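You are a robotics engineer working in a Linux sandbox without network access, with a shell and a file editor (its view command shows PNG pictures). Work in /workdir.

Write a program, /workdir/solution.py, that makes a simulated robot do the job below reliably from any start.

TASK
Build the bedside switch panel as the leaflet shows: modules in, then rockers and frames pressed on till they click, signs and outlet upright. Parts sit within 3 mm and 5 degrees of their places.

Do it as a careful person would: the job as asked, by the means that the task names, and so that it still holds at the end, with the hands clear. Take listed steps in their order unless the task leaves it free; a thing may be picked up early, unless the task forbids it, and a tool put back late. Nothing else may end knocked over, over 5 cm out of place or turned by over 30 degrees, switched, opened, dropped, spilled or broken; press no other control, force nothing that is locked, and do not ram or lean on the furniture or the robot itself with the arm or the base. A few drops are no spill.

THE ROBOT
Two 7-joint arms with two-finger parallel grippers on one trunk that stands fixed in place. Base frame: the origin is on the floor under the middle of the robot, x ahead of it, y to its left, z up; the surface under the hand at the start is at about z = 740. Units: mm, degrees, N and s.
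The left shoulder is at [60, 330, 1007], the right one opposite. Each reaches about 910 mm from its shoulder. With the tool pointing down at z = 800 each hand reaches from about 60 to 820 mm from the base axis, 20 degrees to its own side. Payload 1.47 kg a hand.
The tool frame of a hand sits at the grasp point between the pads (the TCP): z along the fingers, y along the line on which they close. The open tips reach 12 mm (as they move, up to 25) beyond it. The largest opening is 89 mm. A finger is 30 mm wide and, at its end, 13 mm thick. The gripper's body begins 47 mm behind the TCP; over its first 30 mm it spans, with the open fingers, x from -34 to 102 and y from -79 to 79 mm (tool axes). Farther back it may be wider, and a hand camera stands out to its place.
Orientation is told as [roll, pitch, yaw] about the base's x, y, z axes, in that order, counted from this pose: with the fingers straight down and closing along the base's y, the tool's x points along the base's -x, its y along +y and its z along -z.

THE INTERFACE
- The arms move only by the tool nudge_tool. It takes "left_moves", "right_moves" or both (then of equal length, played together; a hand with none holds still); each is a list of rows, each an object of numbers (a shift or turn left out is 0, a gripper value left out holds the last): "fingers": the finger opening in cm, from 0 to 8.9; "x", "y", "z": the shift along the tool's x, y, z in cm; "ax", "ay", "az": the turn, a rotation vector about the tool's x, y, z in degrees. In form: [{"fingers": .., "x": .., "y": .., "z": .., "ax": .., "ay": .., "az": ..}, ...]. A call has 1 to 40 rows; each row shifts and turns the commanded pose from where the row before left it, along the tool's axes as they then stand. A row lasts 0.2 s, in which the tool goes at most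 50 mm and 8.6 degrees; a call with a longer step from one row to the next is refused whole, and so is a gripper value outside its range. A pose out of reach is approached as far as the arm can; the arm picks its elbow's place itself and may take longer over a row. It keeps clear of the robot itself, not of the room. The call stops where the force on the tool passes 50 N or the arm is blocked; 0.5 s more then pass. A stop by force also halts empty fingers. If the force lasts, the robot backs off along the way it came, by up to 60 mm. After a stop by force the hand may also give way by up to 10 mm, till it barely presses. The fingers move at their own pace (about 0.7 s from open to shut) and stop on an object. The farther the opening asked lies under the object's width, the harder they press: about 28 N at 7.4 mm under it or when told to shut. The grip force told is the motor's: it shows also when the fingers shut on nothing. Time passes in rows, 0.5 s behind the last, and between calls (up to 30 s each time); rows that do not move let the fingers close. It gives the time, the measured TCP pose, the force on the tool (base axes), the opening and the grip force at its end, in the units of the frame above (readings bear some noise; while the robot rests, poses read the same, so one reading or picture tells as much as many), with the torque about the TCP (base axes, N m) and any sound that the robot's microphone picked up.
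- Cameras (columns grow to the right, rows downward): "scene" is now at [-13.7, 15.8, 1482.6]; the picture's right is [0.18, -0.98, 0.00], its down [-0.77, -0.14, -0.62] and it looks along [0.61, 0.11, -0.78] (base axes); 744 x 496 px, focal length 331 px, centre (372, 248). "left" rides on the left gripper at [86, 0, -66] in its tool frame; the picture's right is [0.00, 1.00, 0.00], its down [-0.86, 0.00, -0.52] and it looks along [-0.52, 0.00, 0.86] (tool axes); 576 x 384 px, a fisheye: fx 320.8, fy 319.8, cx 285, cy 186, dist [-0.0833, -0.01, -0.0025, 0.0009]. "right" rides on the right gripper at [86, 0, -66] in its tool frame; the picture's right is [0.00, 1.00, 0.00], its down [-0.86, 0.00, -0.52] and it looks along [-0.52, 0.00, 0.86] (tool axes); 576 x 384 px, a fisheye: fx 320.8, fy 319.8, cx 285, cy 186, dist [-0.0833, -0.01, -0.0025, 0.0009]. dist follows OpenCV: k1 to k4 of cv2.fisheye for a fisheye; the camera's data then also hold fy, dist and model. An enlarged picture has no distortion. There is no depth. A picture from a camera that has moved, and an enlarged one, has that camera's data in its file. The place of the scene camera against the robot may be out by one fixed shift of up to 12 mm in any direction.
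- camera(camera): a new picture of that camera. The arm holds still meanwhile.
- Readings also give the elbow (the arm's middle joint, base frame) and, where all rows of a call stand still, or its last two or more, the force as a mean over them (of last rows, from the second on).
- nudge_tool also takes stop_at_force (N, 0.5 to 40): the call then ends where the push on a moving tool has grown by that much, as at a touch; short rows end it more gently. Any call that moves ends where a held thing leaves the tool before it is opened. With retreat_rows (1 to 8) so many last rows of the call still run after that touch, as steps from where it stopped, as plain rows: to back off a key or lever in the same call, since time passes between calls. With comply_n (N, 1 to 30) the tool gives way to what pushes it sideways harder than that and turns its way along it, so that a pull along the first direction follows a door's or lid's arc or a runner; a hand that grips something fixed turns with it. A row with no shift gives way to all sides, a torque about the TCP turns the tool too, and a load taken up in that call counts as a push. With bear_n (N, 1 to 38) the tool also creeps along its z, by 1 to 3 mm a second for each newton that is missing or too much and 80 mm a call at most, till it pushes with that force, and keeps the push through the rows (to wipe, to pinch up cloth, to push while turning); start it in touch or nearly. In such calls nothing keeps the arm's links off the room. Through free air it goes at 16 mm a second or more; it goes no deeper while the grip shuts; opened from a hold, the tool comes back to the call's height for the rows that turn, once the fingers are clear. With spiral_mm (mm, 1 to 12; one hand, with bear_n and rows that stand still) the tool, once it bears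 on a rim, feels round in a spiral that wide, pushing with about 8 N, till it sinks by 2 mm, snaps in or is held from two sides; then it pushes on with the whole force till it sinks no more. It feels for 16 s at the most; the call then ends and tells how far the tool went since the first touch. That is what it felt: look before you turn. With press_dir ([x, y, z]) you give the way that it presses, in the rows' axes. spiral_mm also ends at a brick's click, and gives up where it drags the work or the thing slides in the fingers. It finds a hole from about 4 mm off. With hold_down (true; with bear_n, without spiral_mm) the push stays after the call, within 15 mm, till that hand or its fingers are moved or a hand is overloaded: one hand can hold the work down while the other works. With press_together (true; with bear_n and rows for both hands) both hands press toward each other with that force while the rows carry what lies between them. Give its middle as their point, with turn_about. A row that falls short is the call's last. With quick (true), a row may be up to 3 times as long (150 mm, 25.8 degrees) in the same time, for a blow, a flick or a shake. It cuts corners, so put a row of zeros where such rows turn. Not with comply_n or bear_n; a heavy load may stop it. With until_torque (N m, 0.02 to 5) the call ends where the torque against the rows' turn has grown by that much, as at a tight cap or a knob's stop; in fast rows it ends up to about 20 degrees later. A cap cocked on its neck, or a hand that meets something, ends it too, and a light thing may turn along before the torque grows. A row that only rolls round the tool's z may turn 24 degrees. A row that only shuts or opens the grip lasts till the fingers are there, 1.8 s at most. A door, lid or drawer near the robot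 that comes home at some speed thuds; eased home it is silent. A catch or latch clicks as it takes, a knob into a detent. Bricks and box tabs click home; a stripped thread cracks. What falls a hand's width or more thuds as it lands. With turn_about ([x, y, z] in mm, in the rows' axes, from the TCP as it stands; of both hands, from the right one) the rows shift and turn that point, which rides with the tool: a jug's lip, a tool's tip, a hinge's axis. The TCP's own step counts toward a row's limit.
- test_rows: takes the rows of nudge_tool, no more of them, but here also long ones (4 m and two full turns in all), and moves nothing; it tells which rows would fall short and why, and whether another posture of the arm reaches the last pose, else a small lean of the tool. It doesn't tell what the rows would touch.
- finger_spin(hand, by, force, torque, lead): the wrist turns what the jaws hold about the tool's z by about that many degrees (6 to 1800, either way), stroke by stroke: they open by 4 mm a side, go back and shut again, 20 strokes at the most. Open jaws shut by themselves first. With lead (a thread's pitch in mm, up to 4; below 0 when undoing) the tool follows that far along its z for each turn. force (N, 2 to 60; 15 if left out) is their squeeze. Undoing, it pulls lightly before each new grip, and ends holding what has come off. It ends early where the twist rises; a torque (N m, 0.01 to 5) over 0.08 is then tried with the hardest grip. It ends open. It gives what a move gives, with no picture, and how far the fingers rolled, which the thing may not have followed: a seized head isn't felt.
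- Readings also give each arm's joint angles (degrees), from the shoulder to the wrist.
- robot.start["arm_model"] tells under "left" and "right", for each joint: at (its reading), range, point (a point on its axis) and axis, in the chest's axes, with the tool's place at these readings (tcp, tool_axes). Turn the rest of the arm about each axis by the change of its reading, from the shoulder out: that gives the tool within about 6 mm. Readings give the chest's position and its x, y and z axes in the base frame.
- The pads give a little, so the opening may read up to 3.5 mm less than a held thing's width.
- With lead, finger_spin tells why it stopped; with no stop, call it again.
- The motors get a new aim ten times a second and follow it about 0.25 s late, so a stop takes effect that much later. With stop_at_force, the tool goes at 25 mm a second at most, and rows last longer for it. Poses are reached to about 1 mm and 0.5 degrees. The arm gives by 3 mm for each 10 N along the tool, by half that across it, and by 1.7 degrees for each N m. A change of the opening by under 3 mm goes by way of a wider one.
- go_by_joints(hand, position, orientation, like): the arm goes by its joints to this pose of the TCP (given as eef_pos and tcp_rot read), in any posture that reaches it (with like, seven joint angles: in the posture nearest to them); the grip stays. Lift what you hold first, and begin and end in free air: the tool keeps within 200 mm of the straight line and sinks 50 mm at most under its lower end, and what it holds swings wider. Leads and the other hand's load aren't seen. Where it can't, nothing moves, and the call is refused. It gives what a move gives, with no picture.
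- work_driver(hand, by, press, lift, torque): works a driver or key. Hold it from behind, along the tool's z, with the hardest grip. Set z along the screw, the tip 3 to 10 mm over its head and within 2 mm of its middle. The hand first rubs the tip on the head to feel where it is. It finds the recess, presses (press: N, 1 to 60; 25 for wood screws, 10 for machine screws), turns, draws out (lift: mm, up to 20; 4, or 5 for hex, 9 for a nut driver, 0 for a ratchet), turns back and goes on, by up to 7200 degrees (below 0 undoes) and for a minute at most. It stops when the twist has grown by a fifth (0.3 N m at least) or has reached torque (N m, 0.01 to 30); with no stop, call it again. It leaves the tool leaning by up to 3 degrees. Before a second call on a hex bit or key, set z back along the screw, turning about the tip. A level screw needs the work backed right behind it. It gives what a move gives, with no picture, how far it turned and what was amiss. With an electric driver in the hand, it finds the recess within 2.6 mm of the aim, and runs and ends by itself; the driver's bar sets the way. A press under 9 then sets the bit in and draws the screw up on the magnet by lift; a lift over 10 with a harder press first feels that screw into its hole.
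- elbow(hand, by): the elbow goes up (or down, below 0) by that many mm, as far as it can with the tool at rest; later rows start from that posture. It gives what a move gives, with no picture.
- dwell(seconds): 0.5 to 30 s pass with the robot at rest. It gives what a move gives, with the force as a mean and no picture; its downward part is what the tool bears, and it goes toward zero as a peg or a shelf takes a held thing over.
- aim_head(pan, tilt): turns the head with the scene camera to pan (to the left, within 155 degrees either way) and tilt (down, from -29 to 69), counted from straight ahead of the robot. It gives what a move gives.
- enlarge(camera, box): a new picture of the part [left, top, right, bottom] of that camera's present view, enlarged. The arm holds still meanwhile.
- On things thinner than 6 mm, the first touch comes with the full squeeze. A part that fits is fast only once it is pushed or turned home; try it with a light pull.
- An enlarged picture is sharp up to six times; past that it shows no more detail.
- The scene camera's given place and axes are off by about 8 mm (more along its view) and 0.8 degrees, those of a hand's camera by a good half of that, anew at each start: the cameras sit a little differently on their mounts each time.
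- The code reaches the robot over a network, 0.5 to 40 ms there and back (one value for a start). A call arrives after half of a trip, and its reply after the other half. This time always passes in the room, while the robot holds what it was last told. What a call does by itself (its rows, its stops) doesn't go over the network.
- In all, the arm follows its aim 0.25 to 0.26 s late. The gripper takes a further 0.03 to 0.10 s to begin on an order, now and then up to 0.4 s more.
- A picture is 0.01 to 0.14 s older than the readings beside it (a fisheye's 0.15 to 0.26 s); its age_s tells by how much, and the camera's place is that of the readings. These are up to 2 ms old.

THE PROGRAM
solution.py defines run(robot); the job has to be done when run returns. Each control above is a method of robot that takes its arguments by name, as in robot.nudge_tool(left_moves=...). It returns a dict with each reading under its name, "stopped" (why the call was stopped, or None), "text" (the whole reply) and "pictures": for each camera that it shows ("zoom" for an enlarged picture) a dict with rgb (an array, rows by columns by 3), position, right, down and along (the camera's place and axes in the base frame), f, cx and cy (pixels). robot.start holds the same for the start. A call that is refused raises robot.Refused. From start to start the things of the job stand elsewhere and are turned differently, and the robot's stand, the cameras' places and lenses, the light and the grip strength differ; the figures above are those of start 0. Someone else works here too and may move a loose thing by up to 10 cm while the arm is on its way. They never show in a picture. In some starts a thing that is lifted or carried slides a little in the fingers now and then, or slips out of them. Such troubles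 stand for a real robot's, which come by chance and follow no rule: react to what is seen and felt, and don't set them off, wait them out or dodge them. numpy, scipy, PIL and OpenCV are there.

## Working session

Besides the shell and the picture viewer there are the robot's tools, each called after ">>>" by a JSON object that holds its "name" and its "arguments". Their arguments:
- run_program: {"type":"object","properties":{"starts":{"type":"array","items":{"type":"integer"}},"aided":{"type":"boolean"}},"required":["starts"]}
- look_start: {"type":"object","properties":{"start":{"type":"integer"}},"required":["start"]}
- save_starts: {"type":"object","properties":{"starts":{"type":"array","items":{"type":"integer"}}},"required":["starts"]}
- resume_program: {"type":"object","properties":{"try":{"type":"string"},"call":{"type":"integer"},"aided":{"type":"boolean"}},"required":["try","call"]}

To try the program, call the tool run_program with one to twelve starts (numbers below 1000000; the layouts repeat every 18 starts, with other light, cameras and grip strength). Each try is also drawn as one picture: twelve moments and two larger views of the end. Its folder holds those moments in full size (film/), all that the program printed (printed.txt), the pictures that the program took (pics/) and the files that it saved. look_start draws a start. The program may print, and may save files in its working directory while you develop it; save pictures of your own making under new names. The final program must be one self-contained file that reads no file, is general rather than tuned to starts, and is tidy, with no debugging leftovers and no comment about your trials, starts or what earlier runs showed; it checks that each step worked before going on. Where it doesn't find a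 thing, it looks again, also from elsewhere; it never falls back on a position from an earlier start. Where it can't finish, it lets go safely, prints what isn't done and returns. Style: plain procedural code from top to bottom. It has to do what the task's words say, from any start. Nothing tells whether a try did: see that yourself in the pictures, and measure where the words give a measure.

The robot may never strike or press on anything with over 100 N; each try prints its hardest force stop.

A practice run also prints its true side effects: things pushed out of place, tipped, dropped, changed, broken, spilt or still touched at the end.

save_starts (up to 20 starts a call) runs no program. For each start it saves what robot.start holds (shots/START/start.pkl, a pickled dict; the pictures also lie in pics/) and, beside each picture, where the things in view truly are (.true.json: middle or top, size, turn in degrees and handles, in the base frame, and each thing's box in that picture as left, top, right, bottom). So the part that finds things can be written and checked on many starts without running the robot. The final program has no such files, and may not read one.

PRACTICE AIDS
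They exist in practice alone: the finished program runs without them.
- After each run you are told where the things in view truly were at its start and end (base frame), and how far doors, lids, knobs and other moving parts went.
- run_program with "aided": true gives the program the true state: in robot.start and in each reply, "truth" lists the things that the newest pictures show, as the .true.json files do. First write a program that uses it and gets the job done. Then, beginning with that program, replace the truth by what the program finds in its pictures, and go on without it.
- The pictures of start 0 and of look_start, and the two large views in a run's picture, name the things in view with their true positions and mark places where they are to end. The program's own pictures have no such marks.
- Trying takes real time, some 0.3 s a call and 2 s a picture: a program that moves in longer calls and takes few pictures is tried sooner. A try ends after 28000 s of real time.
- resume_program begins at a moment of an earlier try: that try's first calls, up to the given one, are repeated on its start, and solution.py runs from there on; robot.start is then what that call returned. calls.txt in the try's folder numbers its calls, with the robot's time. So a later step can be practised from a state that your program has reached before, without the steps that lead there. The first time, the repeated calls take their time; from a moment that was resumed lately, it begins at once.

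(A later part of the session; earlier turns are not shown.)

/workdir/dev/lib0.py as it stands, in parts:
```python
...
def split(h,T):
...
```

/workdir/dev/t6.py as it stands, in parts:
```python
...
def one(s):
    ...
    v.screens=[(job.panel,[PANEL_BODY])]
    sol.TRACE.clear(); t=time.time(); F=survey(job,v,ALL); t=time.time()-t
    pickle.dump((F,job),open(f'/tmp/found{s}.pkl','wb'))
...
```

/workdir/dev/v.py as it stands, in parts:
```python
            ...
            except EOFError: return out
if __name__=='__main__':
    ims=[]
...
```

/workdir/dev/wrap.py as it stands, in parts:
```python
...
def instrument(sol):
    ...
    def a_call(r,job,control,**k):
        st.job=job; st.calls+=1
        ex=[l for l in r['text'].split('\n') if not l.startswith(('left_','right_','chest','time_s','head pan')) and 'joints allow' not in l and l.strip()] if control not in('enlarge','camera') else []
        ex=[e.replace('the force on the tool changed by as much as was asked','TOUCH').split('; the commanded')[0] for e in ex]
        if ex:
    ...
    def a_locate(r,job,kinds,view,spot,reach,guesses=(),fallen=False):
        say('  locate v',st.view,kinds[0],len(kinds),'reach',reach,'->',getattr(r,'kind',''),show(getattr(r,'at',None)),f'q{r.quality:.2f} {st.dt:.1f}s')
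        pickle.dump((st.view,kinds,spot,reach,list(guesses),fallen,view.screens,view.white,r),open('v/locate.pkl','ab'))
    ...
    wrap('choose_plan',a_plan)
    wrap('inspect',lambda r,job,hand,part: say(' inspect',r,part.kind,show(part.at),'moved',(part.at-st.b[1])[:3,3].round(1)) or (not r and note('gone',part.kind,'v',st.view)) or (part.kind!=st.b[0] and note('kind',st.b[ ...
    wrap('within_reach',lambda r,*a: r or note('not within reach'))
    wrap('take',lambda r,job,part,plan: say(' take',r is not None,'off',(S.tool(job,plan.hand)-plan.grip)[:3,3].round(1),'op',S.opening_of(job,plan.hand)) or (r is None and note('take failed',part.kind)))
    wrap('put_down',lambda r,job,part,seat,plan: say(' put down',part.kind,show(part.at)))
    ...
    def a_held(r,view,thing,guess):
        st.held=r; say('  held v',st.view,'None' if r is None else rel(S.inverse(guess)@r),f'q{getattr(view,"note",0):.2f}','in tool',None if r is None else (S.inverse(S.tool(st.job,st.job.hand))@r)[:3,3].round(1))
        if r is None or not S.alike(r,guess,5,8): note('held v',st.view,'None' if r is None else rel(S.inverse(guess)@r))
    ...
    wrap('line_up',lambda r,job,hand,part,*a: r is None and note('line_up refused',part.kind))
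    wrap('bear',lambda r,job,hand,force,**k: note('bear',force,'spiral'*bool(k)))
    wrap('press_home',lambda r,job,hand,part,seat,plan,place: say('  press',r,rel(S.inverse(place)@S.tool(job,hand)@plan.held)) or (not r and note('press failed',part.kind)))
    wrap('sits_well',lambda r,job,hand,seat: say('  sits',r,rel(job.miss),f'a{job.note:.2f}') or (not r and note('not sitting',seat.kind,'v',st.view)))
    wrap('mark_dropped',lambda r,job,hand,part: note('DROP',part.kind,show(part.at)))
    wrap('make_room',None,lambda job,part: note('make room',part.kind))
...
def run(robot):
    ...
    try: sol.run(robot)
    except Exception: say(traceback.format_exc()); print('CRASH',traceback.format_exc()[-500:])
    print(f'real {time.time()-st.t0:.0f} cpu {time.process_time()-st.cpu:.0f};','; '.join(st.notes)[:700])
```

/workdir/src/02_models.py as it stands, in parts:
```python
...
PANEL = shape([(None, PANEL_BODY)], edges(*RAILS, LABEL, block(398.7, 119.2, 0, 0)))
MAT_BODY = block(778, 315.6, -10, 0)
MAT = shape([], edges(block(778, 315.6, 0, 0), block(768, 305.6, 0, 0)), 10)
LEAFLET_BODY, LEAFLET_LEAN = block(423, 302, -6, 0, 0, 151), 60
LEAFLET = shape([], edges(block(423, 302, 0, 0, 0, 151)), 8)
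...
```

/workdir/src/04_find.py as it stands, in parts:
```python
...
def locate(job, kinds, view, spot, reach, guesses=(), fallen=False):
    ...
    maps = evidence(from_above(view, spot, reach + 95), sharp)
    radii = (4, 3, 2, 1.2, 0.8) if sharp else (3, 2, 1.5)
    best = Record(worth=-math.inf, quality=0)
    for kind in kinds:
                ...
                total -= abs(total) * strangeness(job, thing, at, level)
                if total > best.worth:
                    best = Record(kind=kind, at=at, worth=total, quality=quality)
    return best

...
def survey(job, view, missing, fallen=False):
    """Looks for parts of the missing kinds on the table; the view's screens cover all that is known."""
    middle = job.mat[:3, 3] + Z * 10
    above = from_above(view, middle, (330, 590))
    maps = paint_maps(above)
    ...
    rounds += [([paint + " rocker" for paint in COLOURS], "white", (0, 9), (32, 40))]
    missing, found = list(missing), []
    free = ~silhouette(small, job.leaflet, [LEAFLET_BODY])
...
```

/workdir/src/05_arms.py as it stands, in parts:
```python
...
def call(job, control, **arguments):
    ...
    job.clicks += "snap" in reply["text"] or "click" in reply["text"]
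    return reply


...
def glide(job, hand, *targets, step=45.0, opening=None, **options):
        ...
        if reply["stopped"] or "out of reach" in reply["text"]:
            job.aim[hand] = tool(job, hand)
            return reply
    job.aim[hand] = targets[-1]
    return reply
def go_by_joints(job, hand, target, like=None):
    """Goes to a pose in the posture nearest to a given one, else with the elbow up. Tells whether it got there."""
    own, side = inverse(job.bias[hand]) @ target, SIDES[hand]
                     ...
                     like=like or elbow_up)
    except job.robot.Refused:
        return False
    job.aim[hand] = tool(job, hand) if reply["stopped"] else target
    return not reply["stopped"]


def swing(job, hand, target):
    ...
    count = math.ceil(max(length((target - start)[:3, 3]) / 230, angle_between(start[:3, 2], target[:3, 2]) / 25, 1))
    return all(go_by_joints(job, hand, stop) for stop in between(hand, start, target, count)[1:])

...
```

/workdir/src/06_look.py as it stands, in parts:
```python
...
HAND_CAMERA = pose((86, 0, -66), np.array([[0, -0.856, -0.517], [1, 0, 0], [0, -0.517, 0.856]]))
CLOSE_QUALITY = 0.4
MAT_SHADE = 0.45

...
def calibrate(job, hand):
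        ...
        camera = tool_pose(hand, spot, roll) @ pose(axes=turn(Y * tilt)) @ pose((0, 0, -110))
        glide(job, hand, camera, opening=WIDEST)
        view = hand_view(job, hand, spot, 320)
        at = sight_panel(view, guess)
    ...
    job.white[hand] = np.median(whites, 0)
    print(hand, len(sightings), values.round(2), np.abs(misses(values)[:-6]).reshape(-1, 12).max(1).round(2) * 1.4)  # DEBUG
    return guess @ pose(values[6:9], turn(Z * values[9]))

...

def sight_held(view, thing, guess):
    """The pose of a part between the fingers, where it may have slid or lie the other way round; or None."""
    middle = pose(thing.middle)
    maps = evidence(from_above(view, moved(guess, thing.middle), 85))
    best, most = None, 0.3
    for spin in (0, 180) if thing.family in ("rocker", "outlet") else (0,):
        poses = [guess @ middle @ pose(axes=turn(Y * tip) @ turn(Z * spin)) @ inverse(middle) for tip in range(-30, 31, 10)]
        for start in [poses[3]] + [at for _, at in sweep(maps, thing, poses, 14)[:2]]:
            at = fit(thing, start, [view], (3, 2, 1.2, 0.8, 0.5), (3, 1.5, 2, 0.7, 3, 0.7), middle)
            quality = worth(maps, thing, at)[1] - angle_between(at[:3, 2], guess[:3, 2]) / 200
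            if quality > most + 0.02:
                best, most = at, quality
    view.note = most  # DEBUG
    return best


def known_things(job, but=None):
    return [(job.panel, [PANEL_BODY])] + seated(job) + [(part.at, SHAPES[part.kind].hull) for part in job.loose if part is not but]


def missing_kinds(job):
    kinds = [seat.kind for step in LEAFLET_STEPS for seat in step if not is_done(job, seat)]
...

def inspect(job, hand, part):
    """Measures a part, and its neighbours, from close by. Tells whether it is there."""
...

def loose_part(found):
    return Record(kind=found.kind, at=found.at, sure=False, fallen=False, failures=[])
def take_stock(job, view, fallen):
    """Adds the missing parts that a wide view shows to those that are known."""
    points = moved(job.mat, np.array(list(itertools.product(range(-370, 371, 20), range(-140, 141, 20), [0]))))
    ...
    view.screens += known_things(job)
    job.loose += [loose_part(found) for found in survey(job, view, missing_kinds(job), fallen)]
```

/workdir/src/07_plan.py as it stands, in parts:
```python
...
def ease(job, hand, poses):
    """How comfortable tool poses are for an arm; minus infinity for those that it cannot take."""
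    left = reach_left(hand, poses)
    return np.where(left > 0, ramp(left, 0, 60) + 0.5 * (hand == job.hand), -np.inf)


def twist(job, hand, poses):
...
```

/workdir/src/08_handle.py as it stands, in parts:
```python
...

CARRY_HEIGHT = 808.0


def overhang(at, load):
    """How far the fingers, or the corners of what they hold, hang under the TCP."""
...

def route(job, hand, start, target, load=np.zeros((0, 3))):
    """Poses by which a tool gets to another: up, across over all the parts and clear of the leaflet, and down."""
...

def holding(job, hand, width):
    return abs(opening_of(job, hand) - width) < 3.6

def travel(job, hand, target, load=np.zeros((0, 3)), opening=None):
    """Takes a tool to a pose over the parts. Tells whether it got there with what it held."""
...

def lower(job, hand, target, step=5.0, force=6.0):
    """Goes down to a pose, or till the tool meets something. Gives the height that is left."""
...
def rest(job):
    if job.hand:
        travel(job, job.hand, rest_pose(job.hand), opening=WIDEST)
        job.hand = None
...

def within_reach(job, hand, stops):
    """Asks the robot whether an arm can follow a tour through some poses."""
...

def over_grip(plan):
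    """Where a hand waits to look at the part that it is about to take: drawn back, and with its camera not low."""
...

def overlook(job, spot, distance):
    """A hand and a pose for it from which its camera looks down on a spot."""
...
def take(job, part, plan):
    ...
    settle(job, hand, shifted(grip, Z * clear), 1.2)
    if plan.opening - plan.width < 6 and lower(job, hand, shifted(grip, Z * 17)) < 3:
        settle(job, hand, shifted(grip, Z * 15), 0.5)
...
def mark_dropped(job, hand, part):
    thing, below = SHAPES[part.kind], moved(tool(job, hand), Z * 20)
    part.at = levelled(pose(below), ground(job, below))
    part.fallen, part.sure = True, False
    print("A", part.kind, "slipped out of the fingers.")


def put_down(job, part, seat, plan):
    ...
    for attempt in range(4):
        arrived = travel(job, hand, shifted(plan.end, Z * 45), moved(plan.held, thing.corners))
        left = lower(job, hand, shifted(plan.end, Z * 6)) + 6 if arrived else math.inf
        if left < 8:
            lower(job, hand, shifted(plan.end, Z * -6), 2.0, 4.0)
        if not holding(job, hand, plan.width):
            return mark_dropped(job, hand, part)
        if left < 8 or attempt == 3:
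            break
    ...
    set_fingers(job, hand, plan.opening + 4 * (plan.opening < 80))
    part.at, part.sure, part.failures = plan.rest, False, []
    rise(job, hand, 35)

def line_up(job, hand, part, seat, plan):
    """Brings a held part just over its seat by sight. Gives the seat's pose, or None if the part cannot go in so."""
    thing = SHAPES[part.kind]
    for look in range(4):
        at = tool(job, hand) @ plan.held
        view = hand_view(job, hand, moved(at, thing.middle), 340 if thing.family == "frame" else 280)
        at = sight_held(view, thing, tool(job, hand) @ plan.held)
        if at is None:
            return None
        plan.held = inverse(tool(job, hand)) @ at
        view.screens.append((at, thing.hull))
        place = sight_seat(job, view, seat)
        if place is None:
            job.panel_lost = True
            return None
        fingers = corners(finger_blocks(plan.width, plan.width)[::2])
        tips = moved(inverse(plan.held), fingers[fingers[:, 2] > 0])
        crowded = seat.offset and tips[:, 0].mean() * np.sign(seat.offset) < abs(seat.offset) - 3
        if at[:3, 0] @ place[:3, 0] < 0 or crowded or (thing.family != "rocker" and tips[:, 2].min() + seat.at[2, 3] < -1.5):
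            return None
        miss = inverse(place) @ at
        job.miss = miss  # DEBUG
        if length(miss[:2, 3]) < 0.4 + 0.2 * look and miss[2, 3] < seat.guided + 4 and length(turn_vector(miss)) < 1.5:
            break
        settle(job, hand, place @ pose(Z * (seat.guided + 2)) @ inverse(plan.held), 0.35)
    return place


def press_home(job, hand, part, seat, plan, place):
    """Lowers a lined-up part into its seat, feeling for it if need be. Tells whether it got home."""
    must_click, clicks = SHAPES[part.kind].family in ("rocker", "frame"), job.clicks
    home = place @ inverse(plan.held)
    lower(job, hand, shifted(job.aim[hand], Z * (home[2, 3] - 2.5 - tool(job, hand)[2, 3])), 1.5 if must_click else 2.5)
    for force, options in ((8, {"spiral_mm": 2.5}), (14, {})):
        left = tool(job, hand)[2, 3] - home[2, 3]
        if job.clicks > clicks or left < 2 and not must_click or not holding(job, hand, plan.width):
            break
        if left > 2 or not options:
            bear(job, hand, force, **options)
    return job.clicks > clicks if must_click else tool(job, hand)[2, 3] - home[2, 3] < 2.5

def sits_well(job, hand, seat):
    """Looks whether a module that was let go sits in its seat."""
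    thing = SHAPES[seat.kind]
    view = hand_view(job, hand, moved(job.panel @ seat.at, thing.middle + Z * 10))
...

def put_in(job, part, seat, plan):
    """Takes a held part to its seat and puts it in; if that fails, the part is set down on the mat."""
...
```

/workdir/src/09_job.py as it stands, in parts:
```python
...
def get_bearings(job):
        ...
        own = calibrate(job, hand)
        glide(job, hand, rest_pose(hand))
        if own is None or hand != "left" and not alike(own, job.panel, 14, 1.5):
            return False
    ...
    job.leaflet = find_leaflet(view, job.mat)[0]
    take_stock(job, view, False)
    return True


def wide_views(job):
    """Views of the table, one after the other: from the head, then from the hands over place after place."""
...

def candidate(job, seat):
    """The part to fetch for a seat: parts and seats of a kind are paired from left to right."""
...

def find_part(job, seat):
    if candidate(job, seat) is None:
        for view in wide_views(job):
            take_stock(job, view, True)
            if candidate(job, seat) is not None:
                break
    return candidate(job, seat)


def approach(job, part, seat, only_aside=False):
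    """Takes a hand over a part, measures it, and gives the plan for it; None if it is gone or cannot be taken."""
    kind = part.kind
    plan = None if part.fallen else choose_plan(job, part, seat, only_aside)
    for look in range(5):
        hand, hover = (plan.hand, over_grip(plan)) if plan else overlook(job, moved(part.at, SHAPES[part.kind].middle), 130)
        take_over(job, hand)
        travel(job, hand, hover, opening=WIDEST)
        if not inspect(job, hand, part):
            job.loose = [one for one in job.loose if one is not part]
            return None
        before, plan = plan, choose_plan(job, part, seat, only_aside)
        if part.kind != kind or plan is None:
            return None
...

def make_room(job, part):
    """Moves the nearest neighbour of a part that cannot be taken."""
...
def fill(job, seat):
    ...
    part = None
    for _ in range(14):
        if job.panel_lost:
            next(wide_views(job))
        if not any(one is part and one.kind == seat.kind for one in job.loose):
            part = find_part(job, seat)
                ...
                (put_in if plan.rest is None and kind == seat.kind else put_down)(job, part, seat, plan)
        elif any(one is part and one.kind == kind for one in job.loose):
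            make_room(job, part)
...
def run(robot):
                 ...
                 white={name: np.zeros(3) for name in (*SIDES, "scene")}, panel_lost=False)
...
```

```bash
cd /workdir; python - <<'E'
def edit(p,*pairs):
    s=open(p).read()
    for a,b in zip(pairs[::2],pairs[1::2]):
        if isinstance(a,tuple):
            i=s.index(a[0]); j=s.index(a[1],i) if a[1] else len(s); s=s[:i]+b+s[j:]
        else:
            assert s.count(a)==1,(p,a,s.count(a)); s=s.replace(a,b)
    open(p,'w').write(s)
import inspect
open('dev/ed.py','w').write('''def edit(p,*pairs):
    p='/workdir/'+p; s=open(p).read()
    for a,b in zip(pairs[::2],pairs[1::2]):
        if isinstance(a,tuple):
            i=s.index(a[0]); j=s.index(a[1],i) if a[1] else len(s); s=s[:i]+b+s[j:]
        else:
            assert s.count(a)==1,(p,a,s.count(a)); s=s.replace(a,b)
    open(p,'w').write(s)
''')
edit('src/02_models.py','MAT_BODY = block(778, 315.6, -10, 0)\n','MAT_BODY = block(778, 315.6, -10, 0)\nTABLE_AREA = block(1000, 540, -10, -10, -60, 68)\n')
edit('src/04_find.py',
'''    radii = (4, 3, 2, 1.2, 0.8) if sharp else (3, 2, 1.5)
    best = Record(worth=-math.inf, quality=0)''','''    radii = (4, 3, 2, 1.2, 0.8) if sharp else (3, 2, 1.5)
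    best = Record(worth=-math.inf, quality=0, agreement=0)''',
'''                if total > best.worth:
                    best = Record(kind=kind, at=at, worth=total, quality=quality)
    return best''','''                if total > best.worth:
                    best = Record(kind=kind, at=at, worth=total, quality=quality, agreement=agreement(view, thing, at, 0.8))
    return best''',
'''    """Looks for parts of the missing kinds on the table; the view's screens cover all that is known."""''',
'''    """Looks for parts of the missing kinds on the table; the view's screens cover all that is known.

    Gives the parts that it found, and those that it is in doubt about."""''',
('    missing, found = list(missing), []',None),'''    missing, found, doubts = list(missing), [], []
    free = silhouette(small, job.mat, [TABLE_AREA + Z * 10]) & ~silhouette(small, job.leaflet, [LEAFLET_BODY])
    for kinds, paint, core, ring in rounds:
        tried = np.zeros(free.shape, np.uint8)
        failures = 0
        while failures < 5 and set(kinds) & set(missing):
            for place, blocks in view.screens:
                free &= ~silhouette(small, place, blocks)
            promise = blobs(maps[paint] * free, core, ring) * free * (tried == 0)
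            _, top, _, pixel = cv2.minMaxLoc(promise)
            if top < 0.08:
                break
            spot = on_level(small, pixel, middle[2])
            part = locate(job, [kind for kind in kinds if kind in missing or "module" in kind], view, spot, 20, (), fallen)
            cv2.circle(tried, pixel, 12, 1, -1)
            TRACE.append((kinds, spot, top, part))  # DEBUG
            phantom = any(kind == part.kind and alike(at, part.at, 20, 360) for kind, at in job.phantoms)
            if phantom or part.kind not in missing or part.quality < (0.34 if part.at[2, 2] > 0.7 else 0.42):
                doubts += [] if phantom else [part]
                failures += 1
                continue
            missing.remove(part.kind)
            found.append(part)
            view.screens.append((part.at, SHAPES[part.kind].hull))
    return found, doubts


TRACE = []  # DEBUG
''')
edit('src/05_arms.py',
'''else with the elbow up. Tells whether it got there."""''','''else with the elbow up. Gives the reply, or None."""''',
'''    except job.robot.Refused:
        return False''','''    except job.robot.Refused:
        return None''','''    return not reply["stopped"]
''','''    return reply
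''',
'''    return all(go_by_joints(job, hand, stop) for stop in between(hand, start, target, count)[1:])''',
'''    for stop in between(hand, start, target, count)[1:]:
        if (go_by_joints(job, hand, stop) or glide(job, hand, stop))["stopped"]:
            return''')
edit('src/06_look.py','CLOSE_QUALITY = 0.4\n','',
('def sight_held','def known_things'),'''def sight_held(view, thing, guess):
    """The pose of a part between the fingers, where it may have slid or lie the other way round; or None."""
    middle = pose(thing.middle)
    maps = evidence(from_above(view, moved(guess, thing.middle), 85), True)
    starts = [guess]
    for spin in (0, 180) if thing.family in ("rocker", "outlet") else (0,):
        poses = [guess @ middle @ pose(axes=turn(Y * tip) @ turn(Z * (spin + skew))) @ inverse(middle)
                 for tip in range(-30, 31, 10) for skew in (-5, 0, 5)]
        starts += [at for _, at in sweep(maps, thing, poses, 14)[:3]]
    best, most = None, 0.25
    for start in starts:
        at = fit(thing, start, [view], (3, 2, 1.2, 0.8, 0.5), (3, 1.5, 2, 1, 3, 2), middle)
        quality = worth(maps, thing, at)[1] - angle_between(at[:3, 2], guess[:3, 2]) / 200
        between_pads = abs(moved(inverse(guess) @ at, thing.middle)[1]) < 3
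        if quality > most + 0.02 and between_pads and agreement(view, thing, at, 0.7) > 0.6:
            best, most = at, quality
    view.note = most  # DEBUG
    return best


''',
('def inspect','def loose_part'),'''def beyond_doubt(found):
    return found.quality > 0.35 and found.agreement > 0.82


def inspect(job, hand, part):
    """Measures a part, and its neighbours, from close by. Gives the best fit for it."""
    spot = moved(part.at, SHAPES[part.kind].middle)
    view = hand_view(job, hand, spot, 340 if part.fallen else 280)
    fingers = view.screens
    for other in job.loose:
        place = moved(other.at, SHAPES[other.kind].middle)
        pixel = project(view, place)
        if other is not part and not other.sure and length(place - spot) < 100 and 50 < pixel.min() and pixel.max() < 500:
            view.screens = fingers + known_things(job, other)
            found = locate(job, [other.kind], view, place, 10, [other.at])
            if beyond_doubt(found):
                other.at, other.sure = found.at, True
    others, twins = known_things(job, part), look_alikes(job, part)
    its_like = [(at, hull) for at, hull in others if hull is SHAPES[part.kind].hull]
    around = its_like if on_panel(job, part) else others
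    tries = [([part.kind] + (twins if "module" in part.kind else []), 14, False, around),
             ([part.kind] + twins, 14, True, around), ([part.kind], 80, True, others)]
    fits = []
    for kinds, reach, fallen, screens in tries[2:] + [([part.kind], 80, True, its_like)] if part.fallen else tries:
        view.screens = fingers + screens
        fits.append(locate(job, kinds, view, spot, reach, [part.at], fallen))
        if beyond_doubt(fits[-1]):
            return fits[-1]
    return max(fits, key=lambda found: found.worth)


''',
'''    """Adds the missing parts that a wide view shows to those that are known."""''','''    """Adds the missing parts that a wide view shows to those that are known. Gives spots worth a closer look."""''',
'''    job.loose += [loose_part(found) for found in survey(job, view, missing_kinds(job), fallen)]''',
'''    parts, doubts = survey(job, view, missing_kinds(job), fallen)
    job.loose += [loose_part(found) for found in parts]
    families = {SHAPES[kind].family for kind in missing_kinds(job)}
    return [moved(found.at, SHAPES[found.kind].middle) for found in sorted(doubts, key=lambda found: -found.quality)
            if found.quality > 0.15 and SHAPES[found.kind].family in families]''')
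edit('src/07_plan.py','''    left = reach_left(hand, poses)
    return np.where''','''    left = reach_left(hand, poses)
    for at in job.out_of_reach[hand]:
        left[(length((poses - at)[:, :2, 3]) < 25) & ((poses[:, :3, :3] * at[:3, :3]).sum((1, 2)) > 2.8)] = -1
    return np.where''')
edit('src/08_handle.py','CARRY_HEIGHT = 808.0\n','CARRY_HEIGHT = 816.0\nNOTHING = np.zeros((0, 3))\n',
'def overhang(at, load):','def overhang(at, load=NOTHING):',
('def route(','def holding'),'''def route(job, hand, start, target, load):
    """Poses by which a tool crosses from over one pose to over another, above all the parts and clear of the leaflet."""
    height = CARRY_HEIGHT + max(overhang(start, load), overhang(target, load))
    first, last = (shifted(at, Z * max(height - at[2, 3], 0)) for at in (start, target))
    leaflet, back = [(job.leaflet, [LEAFLET_BODY])], -100 * job.mat[:3, 1]
    wanted = min(gaps(np.array([first, last]), PALM, leaflet).min() - 2, 25)
    for stops in ([], [shifted(first, back)], [shifted(last, back)], [shifted(first, back), shifted(last, back)]):
        way = [first, *stops, last]
        if gaps(np.concatenate([path(hand, *leg, 30) for leg in zip(way, way[1:])]), PALM, leaflet).min() > wanted:
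            break
    return way


''',
('def travel(','def lower'),'''def travel(job, hand, target, load=NOTHING):
    """Takes a tool, open or with a load, to a pose or as near over it as is safe. Tells whether it got there."""
    width = opening_of(job, hand) if len(load) else WIDEST
    for _ in range(3):
        first, *way = route(job, hand, job.aim[hand], target, load)
        if not alike(first, job.aim[hand], 3, 1):
            glide(job, hand, first, step=25)
        if not len(load) and opening_of(job, hand) < WIDEST - 3:
            set_fingers(job, hand, WIDEST)
        for stop in way:
            if holding(job, hand, width):
                swing(job, hand, stop)
        if not holding(job, hand, width):
            return False
        if alike(tool(job, hand), way[-1], 5, 3):
            return True
    job.out_of_reach[hand].append(target)
    return False


''',
'travel(job, job.hand, rest_pose(job.hand), opening=WIDEST)','travel(job, job.hand, rest_pose(job.hand))',
('def within_reach','def over_grip'),'',
('def overlook','    if plan.opening - plan.width < 6'),'''def overlook(job, spot, distance, roll=0):
    """A hand and a pose for it from which its camera looks down on a spot."""
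    def merit(hand, at, tilt):
        room = gaps(at[None], PALM, [(job.leaflet, [LEAFLET_BODY])])[0]
        return (max(ease(job, hand, at[None])[0], -9) - 9 * (room < 15) - abs(tilt - 20) / 50
                - length(spot - SHOULDERS[hand]) / 1000 - abs(posture(hand, at)[1] - roll) / 60)

    choices = [(hand, tool_pose(hand, spot, own_roll) @ pose(axes=turn(Y * tilt)) @ pose(Z * -distance), tilt)
               for hand in SIDES for tilt in (20, 5, 35) for own_roll in (roll, roll - 60, roll + 60)]
    return max(choices, key=lambda one: merit(*one))[:2]


def forget(job, part):
    job.loose = [one for one in job.loose if one is not part]


def is_known(job, part):
    return any(one is part for one in job.loose)


def examine(job, part, plan=None):
    """Measures a part from where a plan starts and, in doubt, from other sides. Forgets it if it is not there."""
    start, hint = part.at, None
    for roll in (0, 45, -45):
        spot = moved(part.at, SHAPES[part.kind].middle)
        hand, hover = (plan.hand, over_grip(plan)) if plan and not roll else overlook(job, spot, 130, roll)
        take_over(job, hand)
        travel(job, hand, hover)
        found = inspect(job, hand, part)
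        likely = found.quality > 0.3 and found.agreement > 0.6
        if beyond_doubt(found) or likely and hint and alike(found.at, hint.at, 3, 8):
            part.kind, part.at, part.sure, part.fallen = found.kind, found.at, True, False
            return True
        if likely:
            hint, part.at = found, found.at
        elif roll and not hint:
            break
    job.phantoms += [] if part.sure else [(part.kind, start)]
    forget(job, part)
    return False


def take(job, part, plan):
    """Grips a part as planned. Gives its pose in the tool's frame, or None with the hand clear again."""
    hand, grip = plan.hand, plan.grip
    clear = max(PANEL_TOP + 14 - grip[2, 3] + overhang(grip), 18)
    glide(job, hand, shifted(grip, Z * (clear + 8)), opening=plan.opening)
    settle(job, hand, shifted(grip, Z * clear), 1.2)
''',
'''    print("A", part.kind, "slipped out of the fingers.")
''','''    print("A", part.kind, "slipped out of the fingers.")
    examine(job, part)
''',
'''    thing, below = SHAPES[part.kind], moved(tool(job, hand), Z * 20)
''','''    """Notes that a part has left the fingers, and looks where it landed."""
    below = moved(tool(job, hand), Z * 20)
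''',
'''    part.fallen, part.sure = True, False''','''    part.fallen = True''',
'''travel(job, hand, shifted(plan.end, Z * 45), moved(plan.held, thing.corners))
        left = lower(job, hand, shifted(plan.end, Z * 6)) + 6 if arrived else math.inf
''','''travel(job, hand, plan.end, moved(plan.held, thing.corners))
        left = lower(job, hand, shifted(plan.end, Z * 6)) + 6 if arrived else math.inf
''',
'''    part.at, part.sure, part.failures = plan.rest, False, []''','''    part.at, part.failures = plan.rest, []''',
('def line_up','def press_home'),'''def line_up(job, hand, part, seat, plan):
    """Brings a held part just over its seat by sight. Gives the seat's pose, or None if the part cannot go in so."""
    thing = SHAPES[part.kind]
    for look in range(4):
        guess = tool(job, hand) @ plan.held
        view = hand_view(job, hand, moved(guess, thing.middle), 340 if thing.family == "frame" else 280)
        at = sight_held(view, thing, guess)
        if at is None and not seat_doubted(job, seat):
            job.unseen.append(seat)
            return None
        at = guess if at is None else at
        plan.held = inverse(tool(job, hand)) @ at
        view.screens.append((at, thing.hull))
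        place = sight_seat(job, view, seat)
        if place is None:
            job.panel_lost = True
            return None
        fingers = corners(finger_blocks(plan.width, plan.width)[::2])
        tips = moved(inverse(plan.held), fingers[fingers[:, 2] > 0])
        crowded = seat.offset and tips[:, 0].mean() * np.sign(seat.offset) < abs(seat.offset) - 3
        if at[:3, 0] @ place[:3, 0] < 0 or crowded or tips[:, 2].min() + seat.at[2, 3] < -1.5:
            return None
        miss = inverse(place) @ at
        job.miss = miss  # DEBUG
        if length(miss[:2, 3]) < 0.3 + 0.2 * look and miss[2, 3] < seat.guided + 4 and length(turn_vector(miss)) < 1.5:
            break
        target = place @ pose(Z * (seat.guided + 2)) @ inverse(plan.held)
        if miss[2, 3] > seat.guided + 10:
            glide(job, hand, shifted(target, Z * 20))
            if lower(job, hand, shifted(target, Z * 4)) > 3:
                return None
        settle(job, hand, target, 0.35)
        if not holding(job, hand, plan.width):
            return None
    return place


def seat_doubted(job, seat):
    return any(one is seat for one in job.unseen)


''',
('    for force, options in ((8,','    return job.clicks > clicks if'),'''    for force, options in ((6, {}), (8, {"spiral_mm": 2.5}), (14, {})):
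        left = tool(job, hand)[2, 3] - home[2, 3]
        if job.clicks > clicks or left < 2 and not must_click or not holding(job, hand, plan.width):
            break
        if left > 2 or not options:
            bear(job, hand, force, **options)
''',
('def put_in(','    if not holding(job, hand, plan.width):\n        return mark_dropped(job, hand, part)\n    part.failures'),'''def check_seat(job, seat):
    """Looks, in doubt from other sides too, whether a module that was let go sits in its seat."""
    for roll in (0, 70, -70):
        if roll:
            hand, hover = overlook(job, (job.panel @ seat.at)[:3, 3] + Z * 30, 90, roll)
            take_over(job, hand)
            travel(job, hand, hover)
        if sits_well(job, job.hand, seat):
            return True
    return False


def put_in(job, part, seat, plan):
    """Takes a held part to its seat and puts it in; if that fails, the part is set down on the mat."""
    thing, hand = SHAPES[part.kind], plan.hand
    if travel(job, hand, job.panel @ seat.at @ inverse(plan.held), moved(plan.held, thing.corners)):
        for _ in range(3):
            place = line_up(job, hand, part, seat, plan) if holding(job, hand, plan.width) else None
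            if place is None:
                break
            over = job.aim[hand]
            if press_home(job, hand, part, seat, plan, place):
                set_fingers(job, hand, plan.width + 12)
                rise(job, hand, 14, 7)
                rise(job, hand, 32)
                if thing.family in ("rocker", "frame") or check_seat(job, seat):
                    forget(job, part)
                    job.done.append(seat)
                else:
                    part.at, part.fallen = job.panel @ seat.at, True
                return
            rise(job, hand, max(over[2, 3] + 3 - tool(job, hand)[2, 3], 6), 4)
''',
'''    """Looks whether a module that was let go sits in its seat."""
''','''    """Whether a hand's view shows a module at its place in the panel."""
''')
edit('src/09_job.py',
'''        glide(job, hand, rest_pose(hand))
''','''        swing(job, hand, rest_pose(hand))
''',
'''    take_stock(job, view, False)
    return True
''','''    search(job, lambda: not missing_kinds(job), view, False)
    return True
''',
('def wide_views','def candidate'),'''def overview(job):
    """A view from the head with the arms at rest; it also tells where the panel is if that has been lost."""
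    rest(job)
    view = head_view(job)
    seen = panel_from_afar(view)
    if seen is not None and (job.panel_lost or not alike(seen, job.panel, 12, 3)):
        job.panel, job.panel_lost = levelled(seen, PANEL_TOP), False
    return view


def search(job, content, view, fallen=True):
    """Takes stock from a view of the head and then, till content, from the hands over place after place."""
    leads = take_stock(job, view, fallen)[:3]
    tour = [(-330, -80), (-380, 170), (-130, 170), (-80, -80), (80, -80), (330, -80), (380, 170), (130, 170)]
    seen = []
    for spot in leads + list(moved(job.mat, np.c_[tour, np.zeros(len(tour))])):
        if not content() and all(length(spot - other) > 70 for other in seen):
            seen.append(spot)
            hand, target = overlook(job, spot, 230)
            take_over(job, hand)
            if travel(job, hand, target):
                take_stock(job, hand_view(job, hand, spot, 384), True)


''',
('def find_part','def make_room'),'''def find_part(job, seat):
    if candidate(job, seat) is None:
        search(job, lambda: candidate(job, seat), overview(job))
    return candidate(job, seat)


def approach(job, part, seat, only_aside=False):
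    """Takes a hand over a part, measures it, and gives the plan for it; None if it is gone or cannot be taken."""
    kind = part.kind
    plan = None if part.fallen else choose_plan(job, part, seat, only_aside)
    for look in range(4):
        if not examine(job, part, plan) or part.kind != kind:
            return None
        plan = choose_plan(job, part, seat, only_aside)
        if plan is None or plan.hand == job.hand and alike(over_grip(plan), job.aim[job.hand], 45, 35):
            return plan
        if plan.hand == job.hand and look > 0 and travel(job, plan.hand, over_grip(plan)):
            return plan
    return None


''',
'''    for _ in range(14):
        if job.panel_lost:
            next(wide_views(job))
        if not any(one is part and one.kind == seat.kind for one in job.loose):''','''    for _ in range(10):
        if job.panel_lost:
            overview(job)
        if not is_known(job, part) or part.kind != seat.kind:''',
'''        elif any(one is part and one.kind == kind for one in job.loose):''','''        elif is_known(job, part) and part.kind == kind:''',
'''white={name: np.zeros(3) for name in (*SIDES, "scene")}, panel_lost=False)''','''white={name: np.zeros(3) for name in (*SIDES, "scene")}, panel_lost=False, phantoms=[], unseen=[],
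                 out_of_reach={hand: [] for hand in SIDES})''',
'''        go_to_rest(job, hand)
''','''        job.aim[hand] = tool(job, hand)
        go_by_joints(job, hand, rest_pose(hand)) or swing(job, hand, rest_pose(hand))
''')
edit('src/06_look.py','''        glide(job, hand, camera, opening=WIDEST)
''','''        swing(job, hand, camera)
''','''    print(hand, len(sightings), values.round(2), np.abs(misses(values)[:-6]).reshape(-1, 12).max(1).round(2) * 1.4)  # DEBUG
''','')
edit('dev/wrap.py',("    wrap('inspect'","    wrap('take'"),'''    wrap('examine',lambda r,job,part,*a: say(' examine',r,part.kind,show(part.at),'moved',(part.at-st.b[1])[:3,3].round(1)) or (not r and note('gone',part.kind,'v',st.view)) or (part.kind!=st.b[0] and note('kind',st.b[0],'is',part.kind)),lambda job,part,*a:(part.kind,part.at))
    wrap('inspect',lambda r,job,hand,part: S.beyond_doubt(r) or note('doubt',part.kind,'v',st.view))
    wrap('go_by_joints',lambda r,job,hand,target,*a: r is None and note('refused',hand,show(target)))
    wrap('travel',lambda r,job,hand,target,*a: r or note('travel failed',hand,show(target)))
''',"f'q{r.quality:.2f} {st.dt:.1f}s')","f'q{r.quality:.2f} a{r.agreement:.2f} {st.dt:.1f}s')",
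"        st.job=job; st.calls+=1\n","        st.job=job; st.calls+=1\n        if r['time_s']>1500 or len(st.notes)>70: raise SystemExit\n",
"    except Exception:","    except SystemExit: say('ABORT'); print('ABORT')\n    except Exception:",
"    print(f'real {time","    open('notes.txt','w').write('; '.join(st.notes)+'\\n')\n    print(f'real {time","[:700]","[:60]",
"        st.held=r; say(","        pickle.dump((st.view,[k for k,s in S.SHAPES.items() if s is thing][0],guess,view.screens,r),open('v/held.pkl','ab'))\n        st.held=r; say(",
"wrap('bear',lambda r,job,hand,force,**k: note('bear',force,'spiral'*bool(k)))","wrap('bear',lambda r,job,hand,force,**k: note('spiral' if k else f'bear{force}'))",
"wrap('mark_dropped',lambda r,job,hand,part: note('DROP',part.kind,show(part.at)))","wrap('mark_dropped',None,lambda job,hand,part: note('DROP',part.kind,show(S.tool(job,hand))))")
edit('dev/t6.py','F=survey(job,v,ALL)','job.phantoms=[]; F=survey(job,v,ALL)[0]')
E
sh dev/build.sh; cat > dev/t18.py <<'E'
"""sight_held on the views of run 015 (guess rebuilt)"""
from v import *
import re
cv2.setNumThreads(1)
J=[]
for run in ('015_start3','015_start16'):
    last=None
    for l in open(f'/workdir/runs/{run}/log.txt'):
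        if '== FILL' in l: kind,x=l.split('FILL ')[1].rsplit(' ',1); seat=[s for st in LEAFLET_STEPS for s in st if s.kind==kind and abs(s.at[0,3]-float(x))<.1][0]
        m=re.search(r'held v (\d+) .* q',l)
        if m: J.append((run,int(m.group(1)),seat,'None' in l))
def one(a):
    run,n,seat,was=a; v=load(run,n); th=SHAPES[seat.kind]; h=th.handles[0][0]; P=v.job.panel
    g=pose((seat.offset,0,h[0,2]+1.4+fingertip(np.ptp(h[:,1]))),turn(Z*(0 if v.tool[:3,0]@P[:3,0]<0 else 180))@TOOL_DOWN); guess=v.tool@inverse(g)
    t=time.time(); at=sight_held(v,th,guess); t=time.time()-t
    c=project(v,moved(guess,th.middle+Z*5)); a=redrawn(v,v.eye[:3,:3],v.f*.8,(v.centre-c)*.8+[100,75],(200,150)); im=rgb(a,.2).copy()
    if at is not None: draw(im,a,th,at,r=.6)
    ag=0 if at is None else agreement(v,th,at,.7)
    cv2.putText(im,f"{run[9:]}/{n} q{v.note:.2f} a{ag:.2f}",(2,11),0,.4,(0,255,255),1)
    if at is not None: cv2.putText(im,f"{(inverse(guess)@at)[:3,3].round().astype(int)}{turn_vector(inverse(guess)@at).round().astype(int)}",(2,146),0,.4,(0,255,255),1)
    return v.note,ag,im,t
if __name__=='__main__':
    from multiprocessing import Pool
    R=sorted(Pool(2).map(one,J),key=lambda r:r[0]); print(len(R),np.percentile([r[:2] for r in R],[0,10,50,90],axis=0),np.mean([r[3] for r in R]))
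    save('m.png',grid([r[2] for r in R[:16]+R[16::6][:16]],8))
E
cd dev; time python t18.py
```

```text
1686 dev/sol.py
133 [[0.36 0.71]
 [0.47 0.93]
 [0.65 0.99]
 [0.74 1.  ]] 0.2664951955465446
real	0m21.499s
user	0m38.175s
sys	0m1.818s
```

View /workdir/pics/m.png

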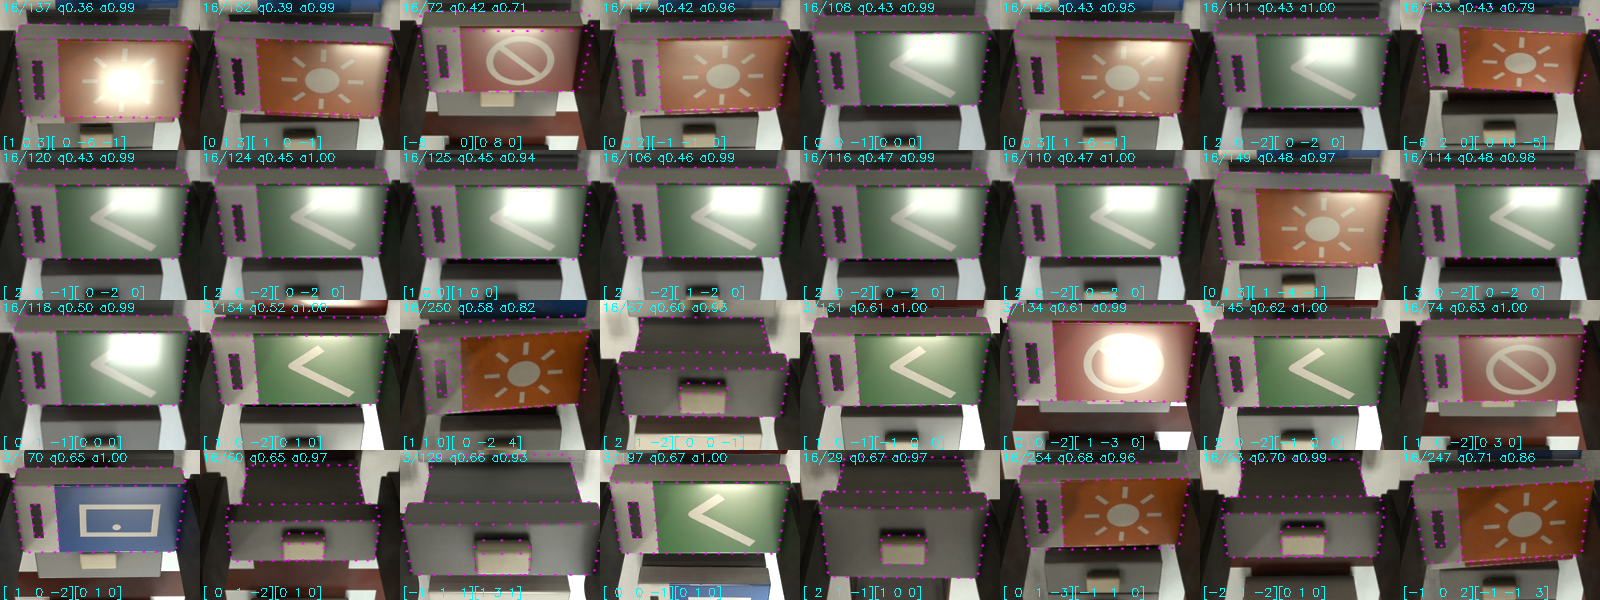

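```bash
cd /workdir; ls; wc -l src/*; cat dev/build.sh; cat solution.py; cat dev/wrap.py
```

```text
dev
pics
runs
shots
solution.py
src
start0
   98 src/01_head.py
  107 src/02_models.py
  159 src/03_vision.py
  263 src/04_find.py
  138 src/05_arms.py
  219 src/06_look.py
  273 src/07_plan.py
  287 src/08_handle.py
  142 src/09_job.py
 1686 total
cd /workdir; cat src/0*.py > dev/sol.py; wc -l dev/sol.py
import sys
sys.path.insert(0,'/workdir/dev')
from wrap import run
"""dev wrapper: logs what sol does"""
import sys,pickle,time,traceback,importlib.util,shutil,os
import numpy as np, cv2
cv2.setNumThreads(1)
np.set_printoptions(suppress=True,precision=1,linewidth=200)
def instrument(sol):
    S=sol; Z=S.Z; st=S.Record(job=None,n=0,calls=0,view=None,t0=time.time(),notes=[],cpu=time.process_time())
    log=open('log.txt','w',buffering=1); os.makedirs('v',exist_ok=True)
    def say(*a): print(f"{st.job.readings['time_s'] if st.job else 0:6.1f} c{st.calls}",*a,file=log)
    def note(*a): say('NOTE',*a); st.notes.append(' '.join(map(str,a)))
    def show(at): return 'None' if at is None else f"{at[:3,3].round(1)} y{S.bearing(at[:3,0]):.0f} u{(at[:3,2]*100).round().astype(int)}"
    def rel(at): return f"{at[:3,3].round(1)} r{S.turn_vector(at).round(1)}"
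    def wrap(name,after=None,before=None):
        f=getattr(S,name)
        def g(*a,**k):
            b=before(*a,**k) if before else None
            t=time.process_time(); r=f(*a,**k); st.dt=time.process_time()-t; st.b=b
            if after: after(r,*a,**k)
            return r
        setattr(S,name,g)
    def a_call(r,job,control,**k):
        st.job=job; st.calls+=1
        if r['time_s']>1500 or len(st.notes)>70: raise SystemExit
        ex=[l for l in r['text'].split('\n') if not l.startswith(('left_','right_','chest','time_s','head pan')) and 'joints allow' not in l and l.strip()] if control not in('enlarge','camera') else []
        ex=[e.replace('the force on the tool changed by as much as was asked','TOUCH').split('; the commanded')[0] for e in ex]
        if ex:
            h=job.hand or 'left'; say('   ',control,ex,'F',job.readings[h+'_contact_force'],'op',job.readings[h+'_opening'])
            if any('limit' in e or 'reach' in e or 'blocked' in e or 'left the' in e or 'thud' in e for e in ex): note(ex[-1][:90])
    wrap('call',a_call)
    def snapshot(job): return {k:v for k,v in vars(job).items() if k not in('robot','readings')}
    def keep(view,job,**kw):
        st.n+=1; st.view=st.n
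        im=np.nan_to_num(np.exp(view.image)-20).round().clip(0,255).astype(np.uint8)
        pickle.dump(dict(vars(view),image=cv2.imencode('.png',im)[1],job=snapshot(job),**kw),open(f'v/{st.n}.pkl','wb'))
    wrap('hand_view',lambda v,job,hand,spot,*a: keep(v,job,hand=hand,spot=spot,tool=S.tool(job,hand),by=sys._getframe(2).f_code.co_name))
    wrap('head_view',lambda v,job: (keep(v,job,by='head'),say('head view',st.n)))
    def a_locate(r,job,kinds,view,spot,reach,guesses=(),fallen=False):
        say('  locate v',st.view,kinds[0],len(kinds),'reach',reach,'->',getattr(r,'kind',''),show(getattr(r,'at',None)),f'q{r.quality:.2f} a{r.agreement:.2f} {st.dt:.1f}s')
        pickle.dump((st.view,kinds,spot,reach,list(guesses),fallen,view.screens,view.white,r),open('v/locate.pkl','ab'))
    wrap('locate',a_locate)
    def a_stock(r,job,view,fallen):
        say('stock',len(job.loose),'missing',S.missing_kinds(job),f'{st.dt:.0f}s')
        if fallen or S.missing_kinds(job): note('stock v',st.view,'missing',S.missing_kinds(job))
    wrap('take_stock',a_stock)
    def a_plan(p,job,part,seat,*a):
        if p is None: note('no plan',part.kind,show(part.at),f'{st.dt:.1f}s'); return
        b=lambda at:f"roll{S.posture(p.hand,at)[1]:.0f} tilt{np.degrees(np.arcsin(at[2,0])):.0f}"
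        say(' plan',part.kind,p.hand,f'w{p.width:.0f}/{p.opening:.0f}','slim'*bool(p.slim),b(p.grip),'->',b(p.end),'SEAT' if p.rest is None else show(p.rest),f'{st.dt:.1f}s')
    wrap('choose_plan',a_plan)
    wrap('examine',lambda r,job,part,*a: say(' examine',r,part.kind,show(part.at),'moved',(part.at-st.b[1])[:3,3].round(1)) or (not r and note('gone',part.kind,'v',st.view)) or (part.kind!=st.b[0] and note('kind',st.b[0],'is',part.kind)),lambda job,part,*a:(part.kind,part.at))
    wrap('inspect',lambda r,job,hand,part: S.beyond_doubt(r) or note('doubt',part.kind,'v',st.view))
    wrap('go_by_joints',lambda r,job,hand,target,*a: r is None and note('refused',hand,show(target)))
    wrap('travel',lambda r,job,hand,target,*a: r or note('travel failed',hand,show(target)))
    wrap('take',lambda r,job,part,plan: say(' take',r is not None,'off',(S.tool(job,plan.hand)-plan.grip)[:3,3].round(1),'op',S.opening_of(job,plan.hand)) or (r is None and note('take failed',part.kind)))
    wrap('put_down',lambda r,job,part,seat,plan: say(' put down',part.kind,show(part.at)))
    wrap('lower',lambda r,job,hand,target,*a: say('   lower left',round(r,1),'xy',(S.tool(job,hand)-target)[:2,3].round(1)))
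    def a_held(r,view,thing,guess):
        pickle.dump((st.view,[k for k,s in S.SHAPES.items() if s is thing][0],guess,view.screens,r),open('v/held.pkl','ab'))
        st.held=r; say('  held v',st.view,'None' if r is None else rel(S.inverse(guess)@r),f'q{getattr(view,"note",0):.2f}','in tool',None if r is None else (S.inverse(S.tool(st.job,st.job.hand))@r)[:3,3].round(1))
        if r is None or not S.alike(r,guess,5,8): note('held v',st.view,'None' if r is None else rel(S.inverse(guess)@r))
    wrap('sight_held',a_held)
    def a_seat(r,job,view,seat):
        say('  seat','None' if r is None else rel(S.inverse(st.b)@r),f'a{getattr(job,"note",0):.2f}','' if r is None or st.held is None else 'MISS '+rel(S.inverse(r)@st.held)); st.held=None
        if r is None: note('seat not seen v',st.view)
    wrap('sight_seat',a_seat,lambda job,view,seat: job.panel@seat.at)
    wrap('line_up',lambda r,job,hand,part,*a: r is None and note('line_up refused',part.kind))
    wrap('bear',lambda r,job,hand,force,**k: note('spiral' if k else f'bear{force}'))
    wrap('press_home',lambda r,job,hand,part,seat,plan,place: say('  press',r,rel(S.inverse(place)@S.tool(job,hand)@plan.held)) or (not r and note('press failed',part.kind)))
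    wrap('sits_well',lambda r,job,hand,seat: say('  sits',r,rel(job.miss),f'a{job.note:.2f}') or (not r and note('not sitting',seat.kind,'v',st.view)))
    wrap('mark_dropped',None,lambda job,hand,part: note('DROP',part.kind,show(S.tool(job,hand))))
    wrap('make_room',None,lambda job,part: note('make room',part.kind))
    wrap('fill',lambda r,job,seat: say('== END',seat.kind,S.is_done(job,seat),f'real {time.time()-st.t0:.0f} cpu {time.process_time()-st.cpu:.0f}'),lambda job,seat: say('== FILL',seat.kind,seat.at[0,3].round(1)))
    wrap('get_bearings',lambda r,job: say('bearings',r,show(job.panel),'mat',rel(S.inverse(job.panel)@job.mat) if r else '',{h:rel(job.mount[h]) for h in job.mount},{h:(job.bias[h]@job.panel-job.panel)[:3,3].round(1) for h in job.bias}))
    return st,say
def run(robot):
    shutil.copy('/workdir/dev/sol.py','sol_used.py')
    spec=importlib.util.spec_from_file_location('sol','sol_used.py'); sol=importlib.util.module_from_spec(spec); spec.loader.exec_module(sol)
    st,say=instrument(sol)
    try: sol.run(robot)
    except SystemExit: say('ABORT'); print('ABORT')
    except Exception: say(traceback.format_exc()); print('CRASH',traceback.format_exc()[-500:])
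    open('notes.txt','w').write('; '.join(st.notes)+'\n')
    print(f'real {time.time()-st.t0:.0f} cpu {time.process_time()-st.cpu:.0f};','; '.join(st.notes)[:60])
```

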